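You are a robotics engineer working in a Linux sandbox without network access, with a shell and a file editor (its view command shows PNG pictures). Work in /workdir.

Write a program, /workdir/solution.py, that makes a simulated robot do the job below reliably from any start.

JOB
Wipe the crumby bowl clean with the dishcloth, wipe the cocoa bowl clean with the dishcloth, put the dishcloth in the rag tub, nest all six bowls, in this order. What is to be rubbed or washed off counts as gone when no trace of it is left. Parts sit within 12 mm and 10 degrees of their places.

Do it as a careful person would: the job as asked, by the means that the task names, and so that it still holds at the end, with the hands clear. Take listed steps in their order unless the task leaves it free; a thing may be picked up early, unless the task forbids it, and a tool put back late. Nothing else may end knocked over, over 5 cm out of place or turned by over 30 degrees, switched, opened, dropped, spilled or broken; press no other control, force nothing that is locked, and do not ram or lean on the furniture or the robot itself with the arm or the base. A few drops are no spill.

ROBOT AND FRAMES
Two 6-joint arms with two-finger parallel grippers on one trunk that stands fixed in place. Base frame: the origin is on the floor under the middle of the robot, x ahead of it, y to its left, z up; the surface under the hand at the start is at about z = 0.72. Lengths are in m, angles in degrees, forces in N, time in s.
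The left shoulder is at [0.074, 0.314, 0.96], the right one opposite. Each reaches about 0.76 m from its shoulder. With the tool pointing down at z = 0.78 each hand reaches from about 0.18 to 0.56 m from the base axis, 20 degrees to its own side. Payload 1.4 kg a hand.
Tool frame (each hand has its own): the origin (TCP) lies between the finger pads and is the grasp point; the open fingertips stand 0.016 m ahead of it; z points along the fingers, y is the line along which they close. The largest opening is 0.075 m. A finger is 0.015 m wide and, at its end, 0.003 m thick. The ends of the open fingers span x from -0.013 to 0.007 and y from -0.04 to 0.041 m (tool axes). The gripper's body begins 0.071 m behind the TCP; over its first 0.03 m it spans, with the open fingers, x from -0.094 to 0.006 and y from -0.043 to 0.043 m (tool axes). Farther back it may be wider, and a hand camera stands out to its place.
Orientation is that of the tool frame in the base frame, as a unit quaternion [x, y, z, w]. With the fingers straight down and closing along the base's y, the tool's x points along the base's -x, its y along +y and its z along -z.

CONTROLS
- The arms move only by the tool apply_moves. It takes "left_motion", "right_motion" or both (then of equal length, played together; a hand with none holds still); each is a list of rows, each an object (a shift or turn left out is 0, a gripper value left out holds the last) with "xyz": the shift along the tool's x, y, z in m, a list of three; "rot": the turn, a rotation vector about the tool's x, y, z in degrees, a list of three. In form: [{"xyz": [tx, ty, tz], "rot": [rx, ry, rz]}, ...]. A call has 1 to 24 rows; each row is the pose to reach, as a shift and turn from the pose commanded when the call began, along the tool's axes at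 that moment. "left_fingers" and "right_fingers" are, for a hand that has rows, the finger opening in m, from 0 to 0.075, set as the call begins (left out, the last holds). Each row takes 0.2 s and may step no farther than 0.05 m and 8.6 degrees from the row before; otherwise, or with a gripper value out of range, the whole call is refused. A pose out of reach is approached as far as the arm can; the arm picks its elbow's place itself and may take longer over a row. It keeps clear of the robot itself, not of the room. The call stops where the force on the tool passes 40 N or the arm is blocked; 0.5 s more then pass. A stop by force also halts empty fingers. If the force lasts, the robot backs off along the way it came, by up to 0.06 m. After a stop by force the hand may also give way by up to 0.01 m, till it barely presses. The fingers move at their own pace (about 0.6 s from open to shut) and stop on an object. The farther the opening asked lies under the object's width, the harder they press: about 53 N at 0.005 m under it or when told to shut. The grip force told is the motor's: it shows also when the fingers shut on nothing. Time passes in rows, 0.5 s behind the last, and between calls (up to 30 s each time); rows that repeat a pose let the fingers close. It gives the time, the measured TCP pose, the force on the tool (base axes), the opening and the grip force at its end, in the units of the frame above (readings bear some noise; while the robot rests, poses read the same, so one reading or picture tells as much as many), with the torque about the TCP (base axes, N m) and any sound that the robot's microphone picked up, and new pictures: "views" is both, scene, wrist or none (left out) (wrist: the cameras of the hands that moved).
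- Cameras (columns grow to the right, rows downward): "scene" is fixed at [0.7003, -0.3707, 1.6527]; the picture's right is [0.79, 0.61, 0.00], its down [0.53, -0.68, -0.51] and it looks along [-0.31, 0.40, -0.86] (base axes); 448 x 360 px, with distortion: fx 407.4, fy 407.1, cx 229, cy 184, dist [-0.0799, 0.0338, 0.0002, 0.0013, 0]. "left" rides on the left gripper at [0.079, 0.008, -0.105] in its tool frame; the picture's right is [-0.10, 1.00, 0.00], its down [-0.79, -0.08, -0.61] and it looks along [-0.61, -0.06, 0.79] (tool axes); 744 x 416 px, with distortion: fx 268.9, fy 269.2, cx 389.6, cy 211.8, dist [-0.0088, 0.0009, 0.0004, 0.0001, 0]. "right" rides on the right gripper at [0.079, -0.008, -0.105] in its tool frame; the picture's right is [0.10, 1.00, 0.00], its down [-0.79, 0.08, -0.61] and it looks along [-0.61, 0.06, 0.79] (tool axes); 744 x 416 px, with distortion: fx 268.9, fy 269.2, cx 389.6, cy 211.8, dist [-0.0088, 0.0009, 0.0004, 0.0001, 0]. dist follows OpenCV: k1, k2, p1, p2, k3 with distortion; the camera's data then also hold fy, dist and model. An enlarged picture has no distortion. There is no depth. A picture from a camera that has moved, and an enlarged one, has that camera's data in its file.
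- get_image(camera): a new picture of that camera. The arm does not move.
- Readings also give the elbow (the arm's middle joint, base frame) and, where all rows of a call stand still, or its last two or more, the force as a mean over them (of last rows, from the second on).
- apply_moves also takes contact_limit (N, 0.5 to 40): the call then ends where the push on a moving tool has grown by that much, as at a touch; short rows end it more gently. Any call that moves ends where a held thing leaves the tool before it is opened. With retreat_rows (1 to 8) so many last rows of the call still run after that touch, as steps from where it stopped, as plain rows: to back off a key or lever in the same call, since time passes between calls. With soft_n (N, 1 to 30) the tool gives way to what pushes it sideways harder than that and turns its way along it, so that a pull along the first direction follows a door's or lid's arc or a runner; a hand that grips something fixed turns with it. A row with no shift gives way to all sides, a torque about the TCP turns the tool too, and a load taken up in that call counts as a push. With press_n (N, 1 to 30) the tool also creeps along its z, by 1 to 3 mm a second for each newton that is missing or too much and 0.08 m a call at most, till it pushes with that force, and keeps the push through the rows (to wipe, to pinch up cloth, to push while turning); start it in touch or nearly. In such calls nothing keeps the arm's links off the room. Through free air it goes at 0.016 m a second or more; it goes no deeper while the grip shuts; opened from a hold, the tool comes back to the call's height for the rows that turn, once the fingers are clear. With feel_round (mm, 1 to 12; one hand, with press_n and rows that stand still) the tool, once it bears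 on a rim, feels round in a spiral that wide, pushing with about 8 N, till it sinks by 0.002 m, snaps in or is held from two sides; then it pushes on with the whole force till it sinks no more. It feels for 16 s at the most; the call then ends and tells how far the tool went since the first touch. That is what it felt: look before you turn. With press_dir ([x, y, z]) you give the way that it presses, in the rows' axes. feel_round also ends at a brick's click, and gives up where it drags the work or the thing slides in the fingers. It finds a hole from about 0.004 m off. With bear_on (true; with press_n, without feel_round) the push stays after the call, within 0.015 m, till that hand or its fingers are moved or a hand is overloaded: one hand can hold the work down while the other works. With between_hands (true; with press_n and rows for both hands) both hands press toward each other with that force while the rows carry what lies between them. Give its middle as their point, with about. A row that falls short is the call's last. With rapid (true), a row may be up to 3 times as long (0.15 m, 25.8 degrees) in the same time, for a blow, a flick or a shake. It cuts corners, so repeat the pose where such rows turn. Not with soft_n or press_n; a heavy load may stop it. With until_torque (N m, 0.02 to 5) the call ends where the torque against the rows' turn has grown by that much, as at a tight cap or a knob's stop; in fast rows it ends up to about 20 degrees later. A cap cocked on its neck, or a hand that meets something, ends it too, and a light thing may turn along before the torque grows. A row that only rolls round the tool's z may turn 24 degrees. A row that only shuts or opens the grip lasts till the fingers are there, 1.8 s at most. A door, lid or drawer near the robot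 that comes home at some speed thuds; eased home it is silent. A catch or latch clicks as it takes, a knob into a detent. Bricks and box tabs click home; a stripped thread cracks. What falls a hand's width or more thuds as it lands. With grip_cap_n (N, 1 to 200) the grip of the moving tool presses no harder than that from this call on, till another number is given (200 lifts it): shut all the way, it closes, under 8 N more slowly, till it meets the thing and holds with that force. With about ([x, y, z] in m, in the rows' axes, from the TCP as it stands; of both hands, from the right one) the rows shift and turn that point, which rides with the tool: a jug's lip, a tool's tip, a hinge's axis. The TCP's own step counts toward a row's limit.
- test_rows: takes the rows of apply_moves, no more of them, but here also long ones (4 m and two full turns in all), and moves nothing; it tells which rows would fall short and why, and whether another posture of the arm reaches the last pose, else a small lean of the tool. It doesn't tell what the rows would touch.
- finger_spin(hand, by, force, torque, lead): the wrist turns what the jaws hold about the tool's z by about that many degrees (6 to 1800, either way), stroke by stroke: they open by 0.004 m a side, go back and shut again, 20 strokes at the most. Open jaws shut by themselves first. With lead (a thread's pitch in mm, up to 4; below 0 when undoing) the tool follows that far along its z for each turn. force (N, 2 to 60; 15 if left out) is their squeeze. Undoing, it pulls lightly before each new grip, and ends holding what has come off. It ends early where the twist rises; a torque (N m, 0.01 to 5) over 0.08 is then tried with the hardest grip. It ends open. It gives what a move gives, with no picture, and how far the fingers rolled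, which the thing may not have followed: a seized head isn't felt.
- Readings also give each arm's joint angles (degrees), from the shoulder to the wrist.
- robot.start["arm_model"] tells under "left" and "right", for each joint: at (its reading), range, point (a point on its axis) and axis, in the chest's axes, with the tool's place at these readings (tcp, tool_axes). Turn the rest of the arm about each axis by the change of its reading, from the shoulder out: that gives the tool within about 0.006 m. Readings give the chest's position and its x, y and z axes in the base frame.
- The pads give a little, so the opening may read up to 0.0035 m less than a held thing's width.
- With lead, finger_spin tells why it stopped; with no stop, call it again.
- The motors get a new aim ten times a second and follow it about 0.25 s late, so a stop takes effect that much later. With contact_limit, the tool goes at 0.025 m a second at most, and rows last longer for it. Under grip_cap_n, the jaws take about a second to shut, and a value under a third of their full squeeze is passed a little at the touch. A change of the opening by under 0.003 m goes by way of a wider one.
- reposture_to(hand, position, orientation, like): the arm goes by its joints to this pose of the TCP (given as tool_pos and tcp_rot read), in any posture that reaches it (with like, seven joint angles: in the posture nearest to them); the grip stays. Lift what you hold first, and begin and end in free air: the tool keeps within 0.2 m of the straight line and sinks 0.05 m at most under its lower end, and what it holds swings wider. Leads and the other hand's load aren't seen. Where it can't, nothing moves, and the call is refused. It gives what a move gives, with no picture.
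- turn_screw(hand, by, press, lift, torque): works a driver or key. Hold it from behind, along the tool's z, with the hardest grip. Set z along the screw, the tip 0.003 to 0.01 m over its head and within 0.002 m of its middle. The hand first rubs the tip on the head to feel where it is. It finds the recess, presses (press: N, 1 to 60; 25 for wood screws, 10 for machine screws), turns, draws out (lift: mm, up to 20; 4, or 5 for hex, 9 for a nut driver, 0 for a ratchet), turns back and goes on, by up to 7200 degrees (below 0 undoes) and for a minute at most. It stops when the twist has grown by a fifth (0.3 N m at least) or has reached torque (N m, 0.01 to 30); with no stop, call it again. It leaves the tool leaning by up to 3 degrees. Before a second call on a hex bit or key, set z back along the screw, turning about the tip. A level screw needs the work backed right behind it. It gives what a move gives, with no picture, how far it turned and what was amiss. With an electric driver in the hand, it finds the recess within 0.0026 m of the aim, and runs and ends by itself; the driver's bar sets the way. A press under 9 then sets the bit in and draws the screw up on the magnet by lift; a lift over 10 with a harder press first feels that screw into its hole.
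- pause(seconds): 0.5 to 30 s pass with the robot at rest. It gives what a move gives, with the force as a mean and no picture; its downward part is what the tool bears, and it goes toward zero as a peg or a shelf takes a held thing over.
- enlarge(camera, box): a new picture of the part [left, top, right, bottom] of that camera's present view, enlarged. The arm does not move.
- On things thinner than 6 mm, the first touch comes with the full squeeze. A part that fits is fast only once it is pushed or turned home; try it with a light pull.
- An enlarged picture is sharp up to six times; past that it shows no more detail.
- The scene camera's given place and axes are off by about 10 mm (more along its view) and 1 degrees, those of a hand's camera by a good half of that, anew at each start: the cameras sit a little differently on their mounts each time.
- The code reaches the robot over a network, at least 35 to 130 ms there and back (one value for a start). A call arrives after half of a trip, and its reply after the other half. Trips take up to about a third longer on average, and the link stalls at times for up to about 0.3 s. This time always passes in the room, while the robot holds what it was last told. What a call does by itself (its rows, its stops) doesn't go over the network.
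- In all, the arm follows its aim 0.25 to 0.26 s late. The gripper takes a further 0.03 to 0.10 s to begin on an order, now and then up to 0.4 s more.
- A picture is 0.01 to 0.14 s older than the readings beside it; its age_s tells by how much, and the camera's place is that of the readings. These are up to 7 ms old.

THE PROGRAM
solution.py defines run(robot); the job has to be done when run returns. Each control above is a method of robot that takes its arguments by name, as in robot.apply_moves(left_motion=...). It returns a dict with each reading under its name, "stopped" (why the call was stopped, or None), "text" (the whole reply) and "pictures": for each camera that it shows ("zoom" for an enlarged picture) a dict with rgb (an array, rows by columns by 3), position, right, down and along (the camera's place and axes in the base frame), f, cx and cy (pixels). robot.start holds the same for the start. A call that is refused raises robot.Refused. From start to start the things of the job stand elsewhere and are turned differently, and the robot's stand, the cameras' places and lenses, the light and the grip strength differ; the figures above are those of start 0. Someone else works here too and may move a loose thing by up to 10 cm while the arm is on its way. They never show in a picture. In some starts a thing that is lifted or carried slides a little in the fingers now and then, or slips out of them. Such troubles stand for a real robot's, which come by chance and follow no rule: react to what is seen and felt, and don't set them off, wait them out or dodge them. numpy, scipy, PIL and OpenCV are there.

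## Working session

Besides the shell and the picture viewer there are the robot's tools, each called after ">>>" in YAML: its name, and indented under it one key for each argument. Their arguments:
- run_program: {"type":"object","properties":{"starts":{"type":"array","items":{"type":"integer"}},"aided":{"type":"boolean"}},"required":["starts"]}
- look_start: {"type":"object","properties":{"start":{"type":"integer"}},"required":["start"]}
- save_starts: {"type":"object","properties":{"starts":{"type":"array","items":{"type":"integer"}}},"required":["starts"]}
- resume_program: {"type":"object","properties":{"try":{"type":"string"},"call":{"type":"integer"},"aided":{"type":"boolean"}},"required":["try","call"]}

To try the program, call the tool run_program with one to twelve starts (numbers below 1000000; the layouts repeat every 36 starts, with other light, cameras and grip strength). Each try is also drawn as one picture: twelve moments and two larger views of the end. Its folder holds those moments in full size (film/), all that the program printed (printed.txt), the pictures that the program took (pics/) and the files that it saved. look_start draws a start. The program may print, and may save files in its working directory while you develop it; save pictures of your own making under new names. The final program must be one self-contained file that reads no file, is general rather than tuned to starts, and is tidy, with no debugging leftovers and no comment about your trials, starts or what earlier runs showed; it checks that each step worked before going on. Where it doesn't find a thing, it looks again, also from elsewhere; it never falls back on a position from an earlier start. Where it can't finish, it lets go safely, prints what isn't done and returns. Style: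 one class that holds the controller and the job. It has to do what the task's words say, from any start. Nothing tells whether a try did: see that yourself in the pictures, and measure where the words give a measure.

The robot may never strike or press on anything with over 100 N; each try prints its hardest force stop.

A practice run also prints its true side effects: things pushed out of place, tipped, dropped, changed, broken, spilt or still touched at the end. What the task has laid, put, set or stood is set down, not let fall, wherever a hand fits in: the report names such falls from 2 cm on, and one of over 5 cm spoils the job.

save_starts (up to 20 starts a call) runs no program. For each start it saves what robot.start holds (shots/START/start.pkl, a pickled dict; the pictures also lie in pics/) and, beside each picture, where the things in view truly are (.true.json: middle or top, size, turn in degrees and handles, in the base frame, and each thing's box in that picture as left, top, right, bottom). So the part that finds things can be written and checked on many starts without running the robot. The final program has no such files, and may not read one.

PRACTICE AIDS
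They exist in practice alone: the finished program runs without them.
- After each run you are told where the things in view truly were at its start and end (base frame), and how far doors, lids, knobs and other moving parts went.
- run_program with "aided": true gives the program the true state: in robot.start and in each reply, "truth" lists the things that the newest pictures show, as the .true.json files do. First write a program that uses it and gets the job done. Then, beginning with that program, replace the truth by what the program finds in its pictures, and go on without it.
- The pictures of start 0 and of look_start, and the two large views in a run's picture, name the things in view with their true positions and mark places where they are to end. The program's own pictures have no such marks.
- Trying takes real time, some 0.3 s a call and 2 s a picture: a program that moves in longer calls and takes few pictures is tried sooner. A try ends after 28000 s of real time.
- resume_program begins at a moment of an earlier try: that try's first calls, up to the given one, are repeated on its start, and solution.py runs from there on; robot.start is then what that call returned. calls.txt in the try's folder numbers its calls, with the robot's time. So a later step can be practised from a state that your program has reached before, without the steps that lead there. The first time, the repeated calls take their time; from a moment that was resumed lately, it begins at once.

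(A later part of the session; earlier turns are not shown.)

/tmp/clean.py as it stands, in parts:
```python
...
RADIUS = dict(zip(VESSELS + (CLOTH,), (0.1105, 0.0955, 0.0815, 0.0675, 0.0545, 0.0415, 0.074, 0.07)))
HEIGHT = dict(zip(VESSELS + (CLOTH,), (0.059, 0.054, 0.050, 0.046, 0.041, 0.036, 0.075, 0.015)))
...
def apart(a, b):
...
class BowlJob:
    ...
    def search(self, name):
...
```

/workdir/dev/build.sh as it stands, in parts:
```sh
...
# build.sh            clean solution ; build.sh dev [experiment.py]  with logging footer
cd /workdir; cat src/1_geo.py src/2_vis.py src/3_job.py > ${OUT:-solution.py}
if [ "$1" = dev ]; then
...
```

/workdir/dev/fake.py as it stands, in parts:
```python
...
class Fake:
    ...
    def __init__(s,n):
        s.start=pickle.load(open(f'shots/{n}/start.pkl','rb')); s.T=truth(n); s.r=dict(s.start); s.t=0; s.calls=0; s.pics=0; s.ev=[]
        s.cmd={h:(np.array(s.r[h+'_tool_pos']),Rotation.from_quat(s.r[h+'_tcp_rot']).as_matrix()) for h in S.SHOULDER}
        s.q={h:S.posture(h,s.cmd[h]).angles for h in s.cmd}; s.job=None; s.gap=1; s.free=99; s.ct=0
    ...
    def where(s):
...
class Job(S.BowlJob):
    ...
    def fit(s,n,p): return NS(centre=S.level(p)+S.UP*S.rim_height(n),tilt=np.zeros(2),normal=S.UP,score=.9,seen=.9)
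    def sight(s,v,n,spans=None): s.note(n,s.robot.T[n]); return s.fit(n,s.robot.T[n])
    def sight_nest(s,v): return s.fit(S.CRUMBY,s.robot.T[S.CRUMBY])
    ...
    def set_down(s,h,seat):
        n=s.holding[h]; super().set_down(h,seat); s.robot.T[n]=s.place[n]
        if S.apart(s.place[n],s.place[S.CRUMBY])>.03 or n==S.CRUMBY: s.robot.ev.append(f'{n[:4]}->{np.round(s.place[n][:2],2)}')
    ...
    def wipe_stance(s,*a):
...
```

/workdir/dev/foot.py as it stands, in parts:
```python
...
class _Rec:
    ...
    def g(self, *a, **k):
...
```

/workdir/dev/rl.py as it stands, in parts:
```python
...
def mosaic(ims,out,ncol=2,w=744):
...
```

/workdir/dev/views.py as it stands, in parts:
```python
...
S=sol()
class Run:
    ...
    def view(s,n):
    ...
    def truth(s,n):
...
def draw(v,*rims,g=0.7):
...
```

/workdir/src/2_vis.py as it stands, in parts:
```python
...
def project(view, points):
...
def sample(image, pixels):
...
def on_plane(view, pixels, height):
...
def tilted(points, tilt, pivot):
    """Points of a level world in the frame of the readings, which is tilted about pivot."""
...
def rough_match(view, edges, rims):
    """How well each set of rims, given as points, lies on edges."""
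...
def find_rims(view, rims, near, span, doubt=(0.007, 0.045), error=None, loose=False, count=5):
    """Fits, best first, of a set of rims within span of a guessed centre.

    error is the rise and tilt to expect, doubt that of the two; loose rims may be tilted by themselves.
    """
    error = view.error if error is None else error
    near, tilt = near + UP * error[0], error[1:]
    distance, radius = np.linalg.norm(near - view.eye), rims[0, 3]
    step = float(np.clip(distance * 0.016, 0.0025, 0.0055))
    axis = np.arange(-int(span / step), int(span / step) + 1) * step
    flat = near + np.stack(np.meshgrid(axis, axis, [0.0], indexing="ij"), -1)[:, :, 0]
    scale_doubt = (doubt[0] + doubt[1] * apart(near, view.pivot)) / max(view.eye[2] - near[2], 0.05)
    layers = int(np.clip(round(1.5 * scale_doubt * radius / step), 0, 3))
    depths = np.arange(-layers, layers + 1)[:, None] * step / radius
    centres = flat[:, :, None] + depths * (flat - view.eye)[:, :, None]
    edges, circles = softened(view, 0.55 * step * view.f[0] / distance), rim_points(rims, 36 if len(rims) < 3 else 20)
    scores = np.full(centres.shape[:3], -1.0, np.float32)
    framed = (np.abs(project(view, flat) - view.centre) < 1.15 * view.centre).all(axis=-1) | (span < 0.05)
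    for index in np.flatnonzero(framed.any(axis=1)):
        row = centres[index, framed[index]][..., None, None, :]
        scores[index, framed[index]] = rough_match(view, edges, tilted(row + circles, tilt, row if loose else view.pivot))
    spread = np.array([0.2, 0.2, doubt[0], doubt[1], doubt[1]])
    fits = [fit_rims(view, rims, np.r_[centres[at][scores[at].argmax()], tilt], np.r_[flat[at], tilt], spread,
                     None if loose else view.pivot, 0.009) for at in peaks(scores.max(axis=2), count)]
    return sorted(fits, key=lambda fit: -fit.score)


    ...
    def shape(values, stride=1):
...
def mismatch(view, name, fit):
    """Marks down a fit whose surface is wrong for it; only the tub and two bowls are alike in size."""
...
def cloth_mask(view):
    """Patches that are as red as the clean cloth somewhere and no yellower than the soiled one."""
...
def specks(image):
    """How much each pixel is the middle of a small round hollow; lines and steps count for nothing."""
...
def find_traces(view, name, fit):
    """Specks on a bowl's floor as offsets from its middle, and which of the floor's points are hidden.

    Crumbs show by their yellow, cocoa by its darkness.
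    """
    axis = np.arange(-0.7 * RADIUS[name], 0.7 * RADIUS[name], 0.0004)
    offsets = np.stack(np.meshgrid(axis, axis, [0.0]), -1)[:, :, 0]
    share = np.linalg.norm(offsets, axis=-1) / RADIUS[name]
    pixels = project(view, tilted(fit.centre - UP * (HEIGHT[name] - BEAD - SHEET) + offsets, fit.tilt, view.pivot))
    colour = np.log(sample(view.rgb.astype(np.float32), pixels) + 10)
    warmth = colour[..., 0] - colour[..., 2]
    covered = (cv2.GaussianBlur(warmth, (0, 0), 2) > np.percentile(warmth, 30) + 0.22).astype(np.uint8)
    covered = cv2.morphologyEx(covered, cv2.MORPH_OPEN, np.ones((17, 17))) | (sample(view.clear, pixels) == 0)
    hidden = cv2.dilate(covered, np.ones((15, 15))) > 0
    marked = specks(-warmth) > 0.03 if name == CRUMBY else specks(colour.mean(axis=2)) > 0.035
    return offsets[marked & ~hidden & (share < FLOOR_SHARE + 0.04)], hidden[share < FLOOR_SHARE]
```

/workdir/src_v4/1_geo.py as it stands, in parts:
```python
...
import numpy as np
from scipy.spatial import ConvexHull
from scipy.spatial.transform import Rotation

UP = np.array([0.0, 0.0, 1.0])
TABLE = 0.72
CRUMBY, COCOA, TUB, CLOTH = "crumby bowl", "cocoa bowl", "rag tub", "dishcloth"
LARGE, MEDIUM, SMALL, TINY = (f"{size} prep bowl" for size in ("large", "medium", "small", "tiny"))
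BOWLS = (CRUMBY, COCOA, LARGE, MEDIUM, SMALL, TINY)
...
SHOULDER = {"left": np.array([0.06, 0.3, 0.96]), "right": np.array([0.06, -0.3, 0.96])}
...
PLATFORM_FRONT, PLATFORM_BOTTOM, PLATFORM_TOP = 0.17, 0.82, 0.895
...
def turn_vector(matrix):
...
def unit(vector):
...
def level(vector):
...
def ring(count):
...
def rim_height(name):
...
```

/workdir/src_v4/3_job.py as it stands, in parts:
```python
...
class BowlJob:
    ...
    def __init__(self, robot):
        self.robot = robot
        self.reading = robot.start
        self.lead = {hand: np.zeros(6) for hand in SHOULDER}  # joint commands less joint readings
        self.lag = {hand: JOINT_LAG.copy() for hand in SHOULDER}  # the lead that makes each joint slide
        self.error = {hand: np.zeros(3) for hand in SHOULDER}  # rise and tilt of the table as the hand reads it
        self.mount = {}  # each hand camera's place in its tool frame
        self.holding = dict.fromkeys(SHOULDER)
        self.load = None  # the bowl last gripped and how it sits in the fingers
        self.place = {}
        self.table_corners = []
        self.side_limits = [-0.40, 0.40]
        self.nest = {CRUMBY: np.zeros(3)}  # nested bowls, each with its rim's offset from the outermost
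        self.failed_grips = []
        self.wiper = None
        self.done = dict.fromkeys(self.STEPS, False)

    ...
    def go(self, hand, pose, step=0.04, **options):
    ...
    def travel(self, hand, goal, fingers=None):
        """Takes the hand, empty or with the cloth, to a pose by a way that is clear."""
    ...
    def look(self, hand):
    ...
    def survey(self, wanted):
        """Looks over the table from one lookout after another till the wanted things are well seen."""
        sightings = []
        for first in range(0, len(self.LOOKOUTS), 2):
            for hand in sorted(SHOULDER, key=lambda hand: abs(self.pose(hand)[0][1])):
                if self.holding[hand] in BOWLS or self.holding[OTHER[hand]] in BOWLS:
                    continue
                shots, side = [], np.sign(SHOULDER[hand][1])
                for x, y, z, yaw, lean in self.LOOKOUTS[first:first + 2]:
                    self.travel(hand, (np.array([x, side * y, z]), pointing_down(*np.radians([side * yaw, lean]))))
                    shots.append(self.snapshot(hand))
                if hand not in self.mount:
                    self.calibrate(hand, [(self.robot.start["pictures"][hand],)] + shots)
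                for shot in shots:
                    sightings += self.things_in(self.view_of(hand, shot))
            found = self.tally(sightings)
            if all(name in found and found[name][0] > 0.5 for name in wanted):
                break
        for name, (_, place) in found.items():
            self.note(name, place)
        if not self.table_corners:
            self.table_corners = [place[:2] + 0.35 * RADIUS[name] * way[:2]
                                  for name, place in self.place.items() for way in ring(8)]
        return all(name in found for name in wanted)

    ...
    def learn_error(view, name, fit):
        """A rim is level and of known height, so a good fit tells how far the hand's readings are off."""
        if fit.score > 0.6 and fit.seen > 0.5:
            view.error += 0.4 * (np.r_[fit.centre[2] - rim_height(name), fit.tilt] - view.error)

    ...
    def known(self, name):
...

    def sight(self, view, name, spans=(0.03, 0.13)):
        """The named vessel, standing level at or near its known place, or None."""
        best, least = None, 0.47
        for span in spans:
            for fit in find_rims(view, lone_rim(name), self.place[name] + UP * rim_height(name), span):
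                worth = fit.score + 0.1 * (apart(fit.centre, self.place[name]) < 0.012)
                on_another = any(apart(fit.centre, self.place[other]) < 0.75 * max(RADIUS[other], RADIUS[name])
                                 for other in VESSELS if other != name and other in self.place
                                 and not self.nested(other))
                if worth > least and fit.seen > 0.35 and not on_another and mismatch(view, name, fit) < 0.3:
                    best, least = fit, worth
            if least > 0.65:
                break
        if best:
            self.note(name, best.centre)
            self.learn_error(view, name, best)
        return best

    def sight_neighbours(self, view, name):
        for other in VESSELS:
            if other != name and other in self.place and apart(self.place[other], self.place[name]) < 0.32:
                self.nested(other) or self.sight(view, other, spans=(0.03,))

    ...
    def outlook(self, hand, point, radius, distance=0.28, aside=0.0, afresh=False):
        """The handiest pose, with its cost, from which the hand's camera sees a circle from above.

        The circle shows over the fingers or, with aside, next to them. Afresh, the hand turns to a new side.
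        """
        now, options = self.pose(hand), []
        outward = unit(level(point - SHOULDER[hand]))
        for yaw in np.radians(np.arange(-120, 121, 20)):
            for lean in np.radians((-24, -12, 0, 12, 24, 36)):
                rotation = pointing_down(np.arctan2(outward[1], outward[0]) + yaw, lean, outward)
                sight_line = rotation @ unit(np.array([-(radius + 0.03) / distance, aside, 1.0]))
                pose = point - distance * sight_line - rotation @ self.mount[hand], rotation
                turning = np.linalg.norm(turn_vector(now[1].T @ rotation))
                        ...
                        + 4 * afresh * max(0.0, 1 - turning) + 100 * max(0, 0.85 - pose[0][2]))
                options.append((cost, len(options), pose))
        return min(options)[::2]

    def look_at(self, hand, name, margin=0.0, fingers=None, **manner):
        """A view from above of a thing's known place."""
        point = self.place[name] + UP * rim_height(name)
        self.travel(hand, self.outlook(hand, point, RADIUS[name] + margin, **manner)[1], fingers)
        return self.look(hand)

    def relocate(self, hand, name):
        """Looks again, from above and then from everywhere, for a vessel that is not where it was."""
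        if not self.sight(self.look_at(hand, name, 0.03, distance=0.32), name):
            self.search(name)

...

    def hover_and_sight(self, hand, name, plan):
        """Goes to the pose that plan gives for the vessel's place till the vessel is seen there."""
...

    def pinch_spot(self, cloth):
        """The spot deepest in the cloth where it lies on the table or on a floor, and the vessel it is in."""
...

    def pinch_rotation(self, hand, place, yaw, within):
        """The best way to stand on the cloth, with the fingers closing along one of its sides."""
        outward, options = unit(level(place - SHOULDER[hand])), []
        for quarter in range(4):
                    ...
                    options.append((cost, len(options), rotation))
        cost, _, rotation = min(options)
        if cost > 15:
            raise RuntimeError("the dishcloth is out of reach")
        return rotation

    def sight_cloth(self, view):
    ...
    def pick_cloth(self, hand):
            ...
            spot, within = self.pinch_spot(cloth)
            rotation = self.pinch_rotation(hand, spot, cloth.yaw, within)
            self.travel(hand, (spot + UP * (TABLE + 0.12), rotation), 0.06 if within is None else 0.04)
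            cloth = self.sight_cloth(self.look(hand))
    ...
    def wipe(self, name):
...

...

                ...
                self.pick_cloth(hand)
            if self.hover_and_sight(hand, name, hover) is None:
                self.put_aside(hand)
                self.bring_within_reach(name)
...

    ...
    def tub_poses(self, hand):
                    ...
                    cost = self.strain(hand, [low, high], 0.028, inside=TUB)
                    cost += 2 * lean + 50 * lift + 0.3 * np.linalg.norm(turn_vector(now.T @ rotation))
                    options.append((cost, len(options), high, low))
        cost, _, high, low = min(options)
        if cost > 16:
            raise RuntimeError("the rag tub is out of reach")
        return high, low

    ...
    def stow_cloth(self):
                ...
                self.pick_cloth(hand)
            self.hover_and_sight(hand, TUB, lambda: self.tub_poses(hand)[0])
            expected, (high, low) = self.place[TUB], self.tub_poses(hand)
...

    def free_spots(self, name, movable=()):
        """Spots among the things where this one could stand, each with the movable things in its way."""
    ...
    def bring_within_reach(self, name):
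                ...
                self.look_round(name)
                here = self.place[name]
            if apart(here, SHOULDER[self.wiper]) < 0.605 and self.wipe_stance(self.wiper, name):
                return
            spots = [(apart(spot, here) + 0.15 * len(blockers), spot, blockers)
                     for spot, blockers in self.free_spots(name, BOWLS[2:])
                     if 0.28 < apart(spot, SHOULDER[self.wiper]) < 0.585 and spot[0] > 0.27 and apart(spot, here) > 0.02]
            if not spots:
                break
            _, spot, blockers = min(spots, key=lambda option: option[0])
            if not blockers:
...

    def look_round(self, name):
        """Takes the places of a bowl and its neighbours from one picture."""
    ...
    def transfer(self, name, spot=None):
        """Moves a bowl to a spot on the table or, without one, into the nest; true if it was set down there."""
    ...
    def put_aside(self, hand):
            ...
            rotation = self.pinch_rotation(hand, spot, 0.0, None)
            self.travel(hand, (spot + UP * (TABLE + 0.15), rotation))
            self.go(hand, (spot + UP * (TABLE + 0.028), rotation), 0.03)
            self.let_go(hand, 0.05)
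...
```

View /workdir/dev/b.png

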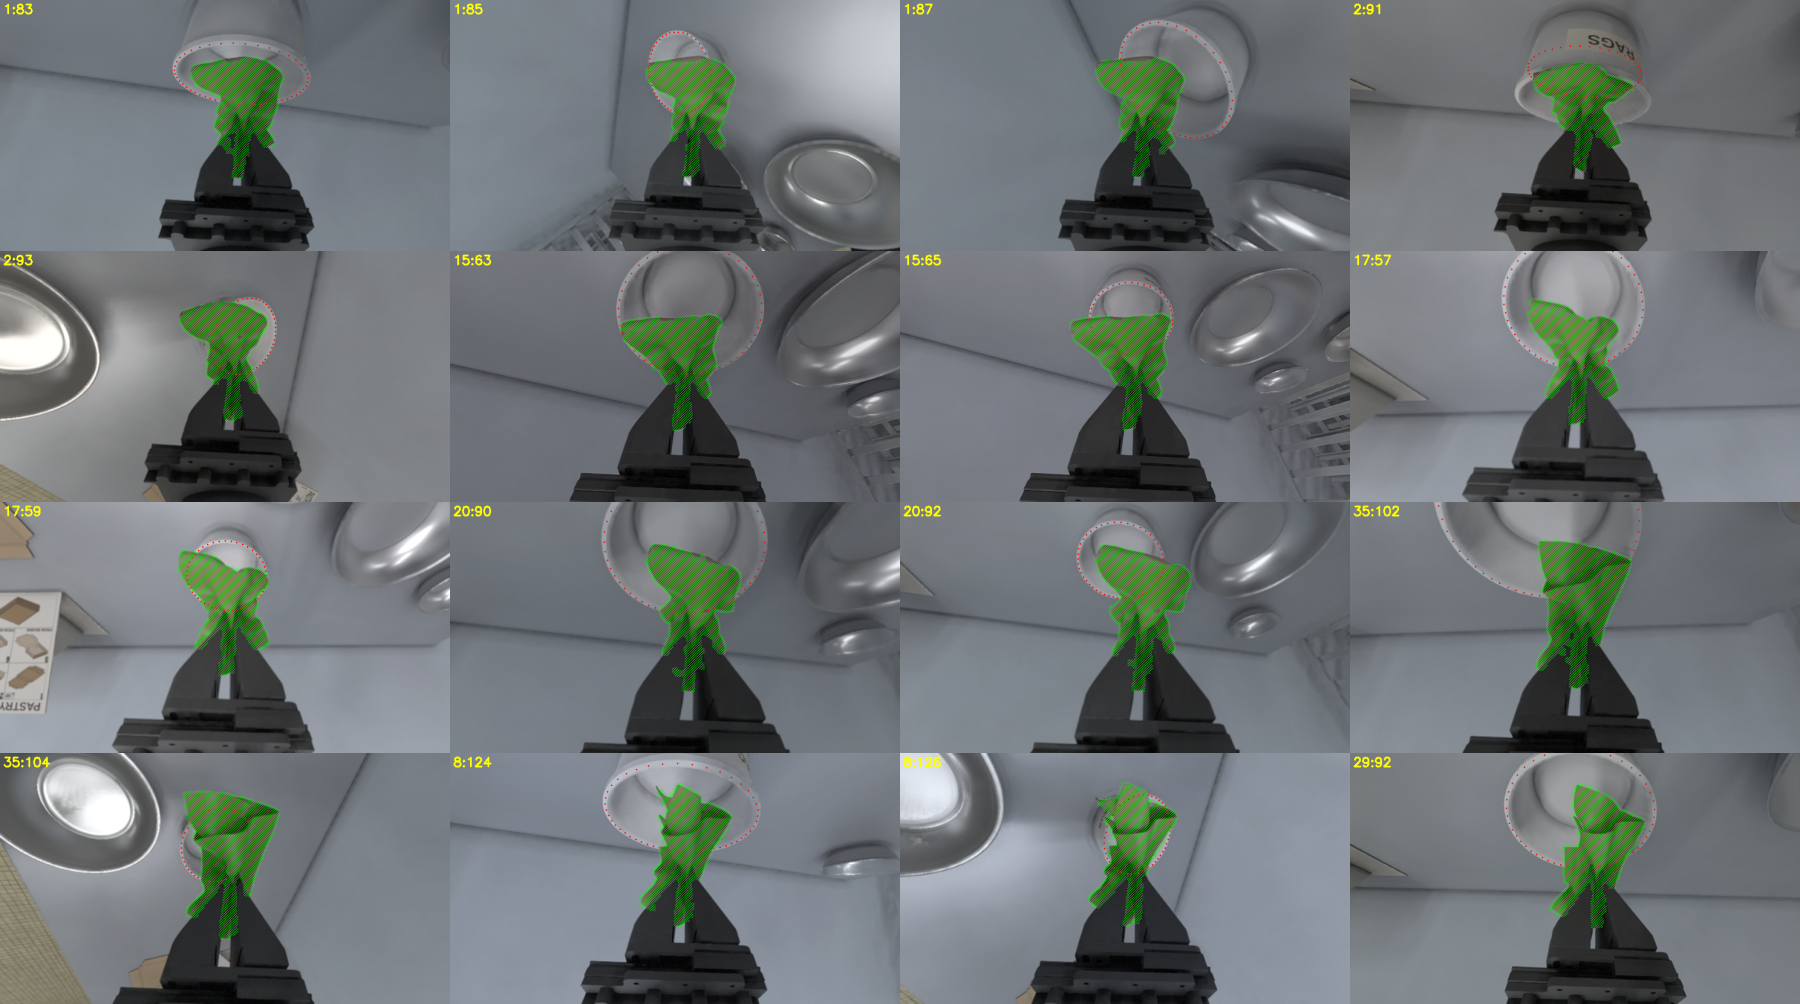

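```bash
cd /workdir && export OMP_NUM_THREADS=1 && cat > dev/t_mask.py <<'E'
from views import *
import glob
def stats(v,c):
    colour=np.log(cv2.GaussianBlur(v.rgb,(0,0),1.0).astype(np.float32)+6)
    red=colour[...,0]-colour[...,1]; red-=np.median(red); y=colour[...,1]-colour[...,2]; y-=np.median(y)
    m=np.zeros(red.shape,np.uint8); cv2.drawContours(m,[c],-1,1,-1); m=m>0
    return f'r{np.median(red[m]):.2f}/{np.percentile(red[m],85):.2f} y{np.median(y[m]):.2f}'
for run,ns in [('012_start15',range(20)),('012_start24',range(20)),('012_start29',range(20)),('012_start35',range(20)),('011_start3',range(20)),('011_start0',range(300)),('012_start2',(91,93))]:
    R=Run(run); out=[]
    T=[t for t in R.L[0][2]['truth'] if 'cloth' in t['name']][0]
    for n,(nm,k,r) in enumerate(R.L):
        if n not in ns or nm!='get_image' or k['camera'] not in R.M: continue
        v=R.view(n); m=S.cloth_mask(v)
        for c in cv2.findContours(m,cv2.RETR_EXTERNAL,cv2.CHAIN_APPROX_NONE)[0]:
            if cv2.contourArea(c)<200: continue
            e=(S.on_plane(v,c[:,0].astype(float),.728)[:,:2]*1000).astype(np.float32); M=cv2.moments(e); p=np.array([M['m10'],M['m01']])/max(M['m00'],1)/1000
            near=min(R.truth(0).items(),key=lambda kv:S.apart(kv[1]['centre'],p))[0][:3]
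            out.append(f"{n}:{'C' if S.apart(p,T['centre'])<.06 else near}{M['m00']:.0f} {stats(v,c)} |")
    print(run,*out)
E
python dev/t_mask.py
cat > dev/t_tr2.py <<'E'
from views import *
import glob
def parts(v,name,c,t):
    axis=np.arange(-0.7*S.RADIUS[name],0.7*S.RADIUS[name],0.0004); off=np.stack(np.meshgrid(axis,axis,[0.]),-1)[:,:,0]
    share=np.linalg.norm(off,axis=-1)/S.RADIUS[name]
    px=S.project(v,S.tilted(c-S.UP*(S.HEIGHT[name]-.004)+off,t,v.pivot)); flat=S.sample(v.rgb.astype(np.float32),px); col=np.log(flat+10)
    w=col[...,0]-col[...,2]; cov=(cv2.GaussianBlur(w,(0,0),2)>np.percentile(w,30)+.22).astype(np.uint8)
    cov=cv2.morphologyEx(cov,cv2.MORPH_OPEN,np.ones((17,17)))|(S.sample(v.clear,px)==0); us=(cv2.dilate(cov,np.ones((15,15)))==0)&(share<.57)
    return flat,col,us
def zooms(run):
    R=Run(run)
    for n,(nm,k,r) in enumerate(R.L):
        if nm!='enlarge': continue
        l=[l for l in R.dbg if l.startswith(f'{n-1}-{n-1} ')and' sight ' in l][0]; name=' '.join(l.split()[3:5]); c=np.array(eval(re.search(r'fit(\[.*?\])',l)[1]))/1000; t=np.radians(eval(re.search(r'tilt(\[.*?\])',l)[1]))
        v=R.view(n); v.clear[cv2.dilate(S.cloth_mask(v),np.ones((7,7)))>0]=0
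        yield (n,name,v)+parts(v,name,c,t)
if __name__=='__main__':
  for run in sorted(glob.glob('runs/012*')):
    res=[]
    for n,name,v,flat,col,us in zooms(run[5:]):
        lum=S.specks(col.mean(2)); red=S.specks(col[...,1:].mean(2)-col[...,0]); wm=S.specks(col[...,2]-col[...,0])
        if name==S.CRUMBY: res.append(f'{n}:cr{wm[us].max()*1000:.0f}'); continue
        m=us&(lum>.035); g=cv2.GaussianBlur(col.mean(2),(0,0),8); sl=np.hypot(*np.gradient(g))*25
        res.append(f'{n}:co{lum[us].max()*1000:.0f}/red{red[us].max()*1000:.0f}'+(f'(red{red[m].max()*1000:.0f} sl{sl[m].min():.2f})' if m.any() else ''))
    print(run[9:],*res)
E
python dev/t_tr2.py
```

```text
012_start15 3:C12609 r0.42/0.45 y0.03 | 8:coc4134 r0.35/0.44 y0.03 | 13:C12745 r0.43/0.45 y0.03 | 15:C11681 r0.43/0.46 y0.04 |
012_start24 3:C13093 r0.38/0.43 y0.01 | 5:C10193 r0.43/0.45 y0.04 | 8:C10706 r0.35/0.43 y0.01 | 10:rag2700 r0.36/0.45 y0.04 | 17:C9832 r0.45/0.47 y0.05 | 19:C12533 r0.42/0.45 y0.02 |
012_start29 3:C12473 r0.40/0.44 y0.01 | 5:coc3142 r0.44/0.46 y0.05 | 17:C12415 r0.42/0.46 y0.05 | 19:C12604 r0.38/0.45 y0.02 |
012_start35 3:C12960 r0.38/0.43 y0.01 | 5:C8957 r0.44/0.45 y0.03 | 8:C7783 r0.35/0.43 y0.01 | 17:C11508 r0.45/0.47 y0.04 | 19:coc6222 r0.39/0.55 y0.19 | 19:C12590 r0.41/0.44 y0.02 |
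011_start3 3:C5713 r0.32/0.42 y0.02 | 8:C9030 r0.36/0.43 y0.03 | 10:coc866 r0.39/0.45 y0.04 | 12:C12948 r0.43/0.46 y0.05 | 14:C12072 r0.38/0.44 y0.03 |
011_start0 3:C13083 r0.41/0.45 y0.03 | 5:coc239 r0.34/0.44 y0.03 | 8:C9146 r0.35/0.43 y0.03 | 12:C4136 r0.38/0.45 y0.04 | 15:C11902 r0.44/0.46 y0.04 | 17:C12618 r0.44/0.46 y0.04 | 23:cru18629 r0.43/0.48 y0.04 | 25:cru27433 r0.24/0.45 y0.06 | 32:cru20029 r0.37/0.42 y0.14 | 40:cru24258 r0.36/0.41 y0.13 | 42:cru25026 r0.30/0.41 y0.12 | 49:cru27597 r0.38/0.42 y0.14 | 52:cru24519 r0.37/0.42 y0.14 | 54:cru26810 r0.30/0.41 y0.12 | 61:cru23941 r0.38/0.42 y0.14 | 64:cru19766 r0.36/0.41 y0.13 | 66:cru27174 r0.21/0.38 y0.08 | 73:cru21737 r0.37/0.42 y0.14 | 76:coc17399 r0.37/0.42 y0.13 | 78:coc15743 r0.31/0.39 y0.11 | 85:C20741 r0.32/0.38 y0.21 | 88:coc17358 r0.31/0.37 y0.20 | 90:coc15566 r0.28/0.36 y0.16 | 97:C21143 r0.32/0.38 y0.21 | 100:coc17319 r0.32/0.38 y0.21 | 102:coc15790 r0.29/0.36 y0.16 | 109:C20718 r0.32/0.38 y0.21 | 112:coc17651 r0.31/0.37 y0.20 | 114:coc15073 r0.28/0.35 y0.16 | 121:C21333 r0.32/0.38 y0.21 | 124:rag70195 r0.35/0.40 y0.24 | 129:rag9585 r0.33/0.38 y0.22 |
012_start2 91:med791370 r0.33/0.38 y0.24 | 93:coc37341 r0.31/0.36 y0.24 |
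start1 42:cr14 54:co65/red14(red4 sl0.08) 66:co37/red16(red-7 sl0.20) 80:co9/red14
start15 32:cr16 44:co57/red20(red-3 sl0.34) 56:co14/red10 60:co9/red15
start17 31:cr14 43:co55/red14(red-1 sl0.22) 55:co25/red12
start2 51:cr21 63:co63/red14(red0 sl0.03) 75:co56/red17(red7 sl0.03) 88:co11/red18
start20 50:cr17 62:co45/red14(red-4 sl0.18) 74:co62/red15(red-2 sl0.14) 87:co17/red11
start24
start29 40:cr16 52:co39/red16(red-9 sl0.36) 64:co43/red15(red-9 sl0.46) 76:co55/red16(red-6 sl0.29) 89:co9/red13
start35 87:cr16 100:co33/red12
start7 103:cr11 116:co25/red13
start8 98:cr14 110:co46/red13(red-2 sl0.25) 122:co14/red15
```

```bash
cd /workdir && export OMP_NUM_THREADS=1 && cat > dev/t_tr3.py <<'E'
from views import *
ims=[]
for f,cy,cx in (('002',.62,.5),('005',.48,.5),('010',.12,.24)):
    rgb=cv2.imread(f'runs/004_start0/pics/{f}_zoom.png')[...,::-1]; h,w=rgb.shape[:2]; k=1.4
    rgb=cv2.resize(rgb,None,fx=k,fy=k); y,x=int(cy*h*k),int(cx*w*k); rgb=rgb[max(0,y-130):y+130,x-130:x+130]
    col=np.log(rgb.astype(np.float32)+10); lum=S.specks(col.mean(2)); red=S.specks(col[...,1:].mean(2)-col[...,0])
    pk=(lum>=cv2.dilate(lum,np.ones((5,5))))&(lum>.035)
    print(f,sorted(zip((lum[pk]*1000).astype(int).tolist(),(cv2.dilate(red,np.ones((3,3)))[pk]*1000).astype(int).tolist()))[::3])
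for run,n in [('012_start35',19),('012_start15',8)]:
    v=Run(run).view(n); im=draw(v); m=S.cloth_mask(v)>0; im[m&(np.indices(m.shape).sum(0)%4==0)]=(0,255,0); ims.append(im)
mosaic(ims,'dev/a.png',2,744)
E
python dev/t_tr3.py
```

```text
002 [(35, 1), (37, 9), (46, -2), (48, -16), (53, 1), (57, 15), (63, -18), (66, -12), (72, 4), (73, -17), (78, 7), (91, 9), (97, 14), (99, 30), (109, 12), (118, 5), (124, 11), (129, 21), (141, 13), (155, 26), (171, 22), (173, 28), (177, 27), (193, 24), (216, 59), (225, 26), (233, 42), (247, 85), (265, 11), (281, 23), (292, 37), (302, 28), (303, 41), (308, 47), (349, 28), (359, 54), (369, 43), (400, 47), (466, 50), (650, -42)]
005 [(35, -27), (40, 34), (41, 14), (44, -12), (46, 2), (48, -18), (50, 31), (53, 6), (57, 29), (61, 16), (66, 13), (69, 12), (85, 7), (95, 4), (102, 1), (106, 31), (112, 32), (117, 9), (122, 16), (129, 18), (137, 12), (140, 26), (142, 20), (146, 31), (153, 19), (162, 28), (166, 27), (179, 26), (185, 29), (195, 43), (209, 4), (222, 38), (229, 40), (243, 17), (280, 23), (316, 35), (338, 43)]
010 [(44, 8), (53, 24), (57, 6), (62, 4), (65, 28), (75, 0), (78, 24), (82, 1), (88, 11), (112, 24), (132, 16), (140, 9), (144, -6), (148, 11), (152, 24), (164, 17), (170, 21), (197, 0), (204, 40), (215, 13), (224, 29), (233, 22), (256, 23), (269, 14), (273, 30), (302, 7), (354, 47), (415, 44), (457, 31)]
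```

View /workdir/dev/a.png

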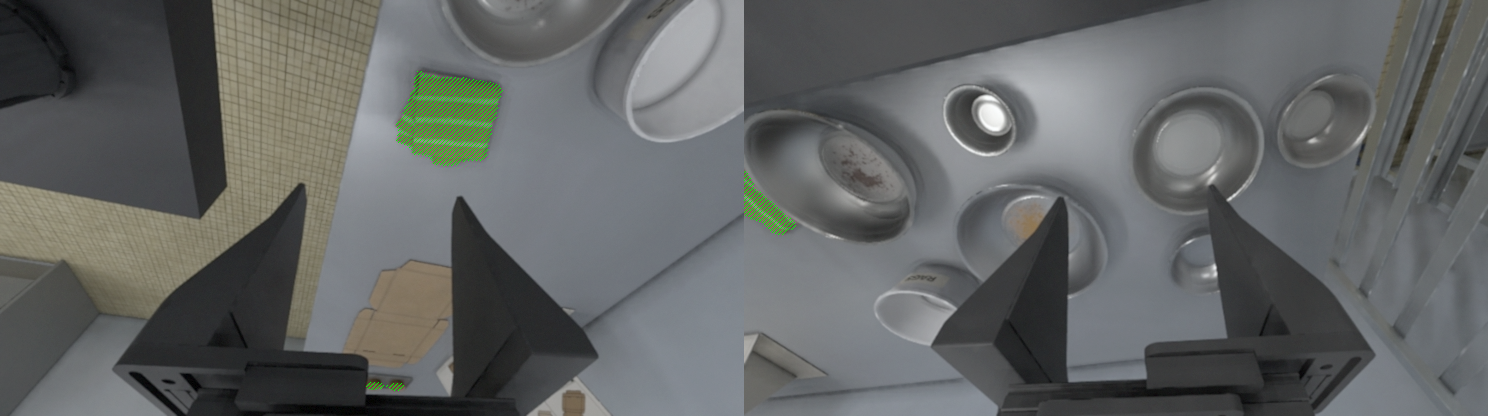

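```bash
cd /workdir && python - <<'E'
def sub(p,pairs):
    s=open(p).read()
    for a,b in pairs:
        assert s.count(a)==1,(s.count(a),a)
        s=s.replace(a,b)
    open(p,'w').write(s)
sub('src/1_geo.py',[("from scipy.spatial import ConvexHull\n","")])
sub('src/2_vis.py',[
("""    Crumbs show by their yellow, cocoa by its darkness.
""","""    Crumbs show by their yellow; cocoa is dark, and redder than the flecks of a reflection.
"""),
("""    marked = specks(-warmth) > 0.03 if name == CRUMBY else specks(colour.mean(axis=2)) > 0.035
""","""    dark, red = specks(colour.mean(axis=2)), specks(colour[..., 1:].mean(axis=2) - colour[..., 0])
    marked = specks(-warmth) > 0.03 if name == CRUMBY else dark > np.where(red > 0.009, 0.035, 0.075)
"""),
("""        scores[index, framed[index]] = rough_match(view, edges, tilted(row + circles, tilt, row if loose else view.pivot))
""","""        guesses = tilted(row + circles, tilt, row if loose else view.pivot)
        scores[index, framed[index]] = rough_match(view, edges, guesses)
"""),
])
s=open('src/3_job.py').read()
def between(a,b): i=s.index(a); return s[i:s.index(b,i)]
sub('src/3_job.py',[
("        self.table_corners = []\n","        self.table = None  # lower and upper corner of the stretch that the things were found on\n"),
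(between("        if not self.table_corners:","        return all(name in found for name in wanted)"),
"""        if self.table is None and self.place:
            feet = [place + way * 0.5 * RADIUS[name] for name, place in self.place.items() for way in ring(4)]
            self.table = np.min(feet, axis=0), np.max(feet, axis=0)
"""),
("""                worth = fit.score + 0.1 * (apart(fit.centre, self.place[name]) < 0.012)
""","""                moved = apart(fit.centre, self.place[name])
                worth = fit.score + 0.1 * (moved < 0.012)
"""),
("""                if worth > least and fit.seen > 0.35 and not on_another and mismatch(view, name, fit) < 0.3:
""","""                if (worth > least and fit.seen > 0.35 and not on_another
                        and (moved < 0.04 or mismatch(view, name, fit) < 0.3)):
"""),
(between("    def look_at(","    def relocate("),
'''    def look_at(self, hand, name, margin=0.0, fingers=None, **manner):
        """A view from above of a thing's known place, past the cloth if the hand holds it."""
        point = self.place[name] + UP * rim_height(name)
        outlooks = [self.outlook(hand, point, RADIUS[name] + margin, aside=aside, **manner)
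                    for aside in ((-0.7, 0.7) if self.holding[hand] else (0.0,))]
        self.travel(hand, min(outlooks, key=lambda outlook: outlook[0])[1], fingers)
        return self.look(hand)

'''),
(between("    def hover_and_sight(","    def pinch_spot("),
'''    def hover_over(self, hand, name, plan):
        """Goes to the pose that plan gives for the vessel's place till that place is sure; false without a pose."""
        confirmed = False
        for _ in range(5):
            expected, pose = self.known(name), plan()
            if pose is None:
                return False
            self.travel(hand, pose)
            seen = self.sight(self.look(hand), name) or confirmed
            if not seen:
                self.relocate(hand, name)
            confirmed = apart(self.place[name], expected) < 0.03
            if seen and confirmed:
                return True
        raise RuntimeError(f"the {name} cannot be seen from above")

'''),
("            if self.hover_and_sight(hand, name, hover) is None:\n","            if not self.hover_over(hand, name, hover):\n"),
("            self.hover_and_sight(hand, TUB,","            self.hover_over(hand, TUB,"),
('''    def pinch_rotation(self, hand, place, yaw, within):
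        """The best way to stand on the cloth, with the fingers closing along one of its sides."""
''','''    def pinch_rotation(self, hand, place, yaw, within):
        """The cost and rotation of the best way to stand on the cloth, closing along one of its sides."""
'''),
("""        cost, _, rotation = min(options)
        if cost > 15:
            raise RuntimeError("the dishcloth is out of reach")
        return rotation
""","""        return min(options)[::2]
"""),
("""            rotation = self.pinch_rotation(hand, spot, cloth.yaw, within)
""","""            cost, rotation = self.pinch_rotation(hand, spot, cloth.yaw, within)
            if cost > 15:
                raise RuntimeError("the dishcloth is out of reach")
"""),
("""                    cost += 2 * lean + 50 * lift + 0.3 * np.linalg.norm(turn_vector(now.T @ rotation))
""","""                    sight_line = unit(place + UP * rim_height(TUB) - high[0] - rotation @ self.mount[hand])
                    cost += (2 * lean + 50 * lift + 0.3 * np.linalg.norm(turn_vector(now.T @ rotation))
                             + 6 * max(0.0, sight_line[2] + 0.7))
"""),
("        if cost > 16:\n            raise RuntimeError(\"the rag tub","        if cost > 17:\n            raise RuntimeError(\"the rag tub"),
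(between("    def free_spots(","    def look_round("),
'''    def on_table(self, name, spot):
        low, high = self.table
        margin = 0.4 * RADIUS[name] * np.array([1.0, 1.0, 0.0])
        return spot[0] > PLATFORM_FRONT + 0.06 and (low + margin <= spot).all() and (spot <= high - margin).all()

    def free_spots(self, name, gap=0.018, movable=()):
        """Spots among the things where this one could stand, each with the movable things in its way."""
        low, high = self.table
        spots = []
        for x in np.arange(low[0], high[0], 0.01):
            for y in np.arange(low[1], high[1], 0.01):
                spot = np.array([x, y, 0.0])
                blockers = [other for other, place in self.place.items()
                            if other != name and apart(spot, place) < RADIUS[name] + RADIUS[other] + gap]
                if all(other in movable for other in blockers) and self.on_table(name, spot):
                    spots.append((spot, blockers))
        return spots

    def elbow_room(self, name, spot):
        return min(apart(spot, place) - RADIUS[name] - RADIUS[other]
                   for other, place in self.place.items() if other != name)

    def bring_within_reach(self, name):
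        """If the wiping hand cannot get at the bowl, moves it closer, and first what stands in the way."""
        for _ in range(8):
            if apart(self.known(name), SHOULDER[self.wiper]) > 0.56:
                self.look_round(name)
            if apart(self.place[name], SHOULDER[self.wiper]) < 0.605 and self.wipe_stance(self.wiper, name):
                return
            move = self.next_move(name, 0.018) or self.next_move(name, 0.008)
            if move is None:
                break
            self.transfer(*move)
        raise RuntimeError(f"the {name} cannot be brought within reach of the cloth")

    def next_move(self, name, gap):
        """The bowl to move, and where to, for the named one to get near the wiping hand; None if there is no room."""
        here, movable = self.place[name], [other for other in BOWLS[2:] if other in self.place]
        spots = [(spot, blockers) for spot, blockers in self.free_spots(name, gap, movable)
                 if 0.28 < apart(spot, SHOULDER[self.wiper]) < 0.585 and spot[0] > 0.27 and apart(spot, here) > 0.02]
        rooms = {other: [aside for aside, _ in self.free_spots(other, gap)
                         if min(apart(aside, shoulder) for shoulder in SHOULDER.values()) < 0.6] for other in movable}
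        for spot, blockers in sorted(spots, key=lambda option: apart(option[0], here) + 0.15 * len(option[1])):
            if not blockers:
                return name, spot
            left = [[aside for aside in rooms[other] if apart(aside, spot) > RADIUS[name] + RADIUS[other] + 2 * gap]
                    for other in blockers]
            if all(left):
                other = blockers[0]
                return other, min(left[0], key=lambda aside: apart(aside, self.place[other])
                                  - 6 * min(0.035, self.elbow_room(other, aside)))
        return None

'''),
(between("        here = self.place[name]\n        spots = [spot for spot, _ in self.free_spots(name) if 0.22","            self.travel(hand, (spot + UP * (TABLE + 0.15), rotation))\n            self.go(hand, (spot + UP * (TABLE + 0.028)"),
'''        here = self.place[name]
        spots = [spot for spot, _ in self.free_spots(name) or self.free_spots(name, 0.0)
                 if 0.26 < apart(spot, SHOULDER[hand]) < 0.6]
        spot = min(spots, key=lambda spot: apart(spot, here) - 3 * min(0.04, self.elbow_room(name, spot)), default=here)
        if name != CLOTH and self.elbow_room(name, here) > 0 and self.on_table(TINY, here):
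            spot = here
        if name == CLOTH:
            rotation = self.pinch_rotation(hand, spot, 0.0, None)[1]
'''),
])
p='dev/fake.py'; s=open(p).read()
s=s.replace("s.T=truth(n);","s.T=truth(n%36); g=np.random.default_rng(n); s.T={k:p+S.level(g.normal(size=2))*0.008*(n>=36) for k,p in s.T.items()};").replace("f'shots/{n}/start.pkl'","f'shots/{n%36}/start.pkl'")
s=s.replace("s.robot.T[n]=s.place[n]","s.robot.T[n]=s.place[n]+S.level(np.random.normal(size=2))*0.005")
open(p,'w').write(s)
E
export OMP_NUM_THREADS=1; (timeout 560 python dev/fake.py 7 8 24 27 35 43 44 60 63 71 1 2 9 > /tmp/f1.txt 2>&1 &  timeout 560 python dev/fake.py 79 80 96 99 107 115 116 132 135 143 168 13 25 > /tmp/f2.txt 2>&1; wait); cat /tmp/f1.txt /tmp/f2.txt
```

```text
7 cpu10 t267/48 n175 p68 free6.0  gap29  l29 larg->[0.4  0.39] l19 tiny->[0.55 0.33] l30 crum->[0.42 0.16] w20 Lr w0 Lr tub38/0.032 r29 l29 l25 l21 l19 
8 cpu11 t259/48 n172 p68 free6.0  gap45  l29 larg->[0.56 0.32] l19 tiny->[0.39 0.26] l30 crum->[0.49 0.1 ] w20 Lr w0 Lr tub38/0.032 r29 l29 l45 l21 l19 
24 cpu10 t266/49 n175 p68 free4.4  gap29  l29 larg->[0.48 0.38] l19 tiny->[0.57 0.52] l30 crum->[0.42 0.16] w20 Lr w0 Lr tub32/0.020 r29 l29 l25 l21 l19 
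27 cpu14 t262/49 n173 p68 free4.9  gap34  l29 larg->[0.41 0.34] l19 tiny->[0.57 0.28] l30 crum->[0.47 0.12] w20 Lr w0 Lr tub44/0.020 r29 l29 l25 l21 l19 
35 cpu14 t245/50 n161 p64 free4.4  gap30  l19 tiny->[0.57 0.27] l30 crum->[0.48 0.1 ] w20 Lr w0 Lr tub26/0.020 r29 l29 l25 l21 l19 
43 cpu12 t264/48 n175 p68 free6.0  gap30  l29 larg->[0.39 0.39] l19 tiny->[0.53 0.32] r30 crum->[0.41 0.16] w20 Lr w0 Lr tub38/0.032 r29 l29 l25 l21 l19 
44 cpu18 t270/48 n176 p68 free6.0  gap32  l29 larg->[0.57 0.33] l19 tiny->[0.39 0.29] l30 crum->[0.48 0.11] w20 Lr w0 Lr tub38/0.032 r29 l29 l45 l21 l19 
60 cpu15 t265/50 n174 p68 free6.0  gap30  l29 larg->[0.48 0.38] l19 tiny->[0.57 0.52] l30 crum->[0.41 0.16] w20 Lr w0 Lr tub32/0.020 r29 l29 l25 l21 l19 
63 cpu14 t258/49 n172 p68 free4.6  gap30  l29 larg->[0.55 0.34] l19 tiny->[0.39 0.31] l30 crum->[0.46 0.13] w20 Lr w0 Lr tub44/0.020 r29 l29 l25 l21 l19 
71 cpu12 t246/50 n161 p64 free4.4  gap30  l19 tiny->[0.55 0.28] l30 crum->[0.48 0.1 ] w20 Lr w0 Lr tub26/0.020 r29 l29 l25 l21 l19 
1 cpu8 t215/48 n137 p56 free2.3  gap27  w14 Lr w0 Lr tub38/0.056 r29 l29 l25 l21 r19 
2 cpu9 t211/49 n137 p56 free3.4  gap27  w14 Lr w0 Lr tub44/0.020 r29 l29 l45 l21 r19 
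9 cpu7 t203/48 n134 p56 free5.3  gap38  w20 Lr w0 Lr tub38/0.032 r29 l29 l25 l21 l19 
79 cpu10 t264/48 n175 p68 free6.0  gap29  l29 larg->[0.39 0.39] l19 tiny->[0.54 0.32] l30 crum->[0.41 0.16] w20 Lr w0 Lr tub32/0.020 r29 l29 l25 l21 l19 
80 cpu11 t273/50 n174 p68 free6.0  gap43  l29 larg->[0.58 0.32] l19 tiny->[0.4 0.3] l30 crum->[0.46 0.12] w20 Lr w0 Lr tub44/0.032 r29 l29 l39 l21 l19 
96 cpu14 t269/49 n175 p68 free6.0  gap29  l29 larg->[0.49 0.39] l19 tiny->[0.61 0.29] l30 crum->[0.41 0.17] w20 Lr w0 Lr tub32/0.020 r29 l29 l25 l21 l19 
99 cpu14 t263/49 n173 p68 free5.7  gap35  l29 larg->[0.41 0.36] l19 tiny->[0.56 0.29] l30 crum->[0.45 0.13] w20 Lr w0 Lr tub44/0.032 r29 l29 l25 l21 l19 
107 cpu13 t245/50 n161 p64 free4.4  gap34  l19 tiny->[0.57 0.28] l30 crum->[0.49 0.09] w20 Lr w0 Lr tub26/0.020 r29 l29 l25 l21 l19 
115 cpu12 t267/48 n175 p68 free6.0  gap23  l29 larg->[0.39 0.38] l19 tiny->[ 0.57 -0.03] l30 crum->[0.43 0.15] w20 Lr w0 Lr tub38/0.032 r29 l29 l25 l21 r19 
116 cpu12 t265/49 n173 p68 free6.0  gap41  l29 larg->[0.58 0.32] l19 tiny->[0.39 0.3 ] l30 crum->[0.47 0.12] w20 Lr w0 Lr tub44/0.032 r29 l29 l45 l21 l19 
132 cpu10 t255/48 n163 p64 free6.0  gap26  l19 tiny->[0.57 0.52] l30 crum->[0.43 0.15] w20 Lr w0 Lr tub18/0.020 r29 l29 l25 l21 l19 
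135 cpu13 t250/50 n160 p63 free5.7  gap25  l19 tiny->[0.38 0.42] r30 crum->[0.43 0.11] w20 Lr w0 Lr tub44/0.032 r29 l29 l25 l21 l19 
143 cpu9 t251/49 n160 p64 free3.4  gap25  l19 tiny->[0.55 0.27] l30 crum->[0.5  0.08] w14 Lr w0 Lr tub26/0.020 r29 l29 l25 l21 l19 
168 cpu14 t268/49 n174 p68 free6.0  gap27  l29 larg->[0.48 0.38] l19 tiny->[0.58 0.52] l30 crum->[0.42 0.16] w20 Lr w0 Lr tub32/0.020 r29 l29 l25 l21 l19 
13 cpu10 t210/48 n137 p56 free3.4  gap27  w14 Lr w0 Lr tub32/0.020 r29 l29 l25 l21 r19 
25 cpu10 t209/49 n134 p55 free4.2  gap29  w20 Lr w0 Lr tub32/0.020 r29 l29 l25 l21 r19 
```

```bash
cd /workdir && cat > dev/ed.py <<'E'
def sub(p,pairs):
    s=open(p).read()
    for a,b in pairs:
        assert s.count(a)==1,(s.count(a),a)
        s=s.replace(a,b)
    open(p,'w').write(s)
def between(p,a,b):
    s=open(p).read(); i=s.index(a); return s[i:s.index(b,i)]
G,V,J='src/1_geo.py','src/2_vis.py','src/3_job.py'
E
PYTHONPATH=dev python - <<'E'
from ed import *
sub(J,[("""A rim is level and of known height, so a good fit tells how far the hand's readings are off.\"\"\"
        if fit.score > 0.6 and fit.seen > 0.5:""","""A bowl's rim is level and of known height, so a good fit tells how far the hand's readings are off.\"\"\"
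        if name != TUB and fit.score > 0.6 and fit.seen > 0.5:"""),
("def sight(self, view, name, spans=(0.03, 0.13)):","def sight(self, view, name, spans=(0.03, 0.13), seen=0.35):"),
("worth > least and fit.seen > 0.35 and","worth > least and fit.seen > seen and"),
("self.sight(view, other, spans=(0.03,))","self.sight(view, other, spans=(0.03,), seen=0.6)"),
])
E
sed -i 's/def sight(s,v,n,spans=None)/def sight(s,v,n,**k)/' dev/fake.py; dev/build.sh dev
```

```text
(no output)
```

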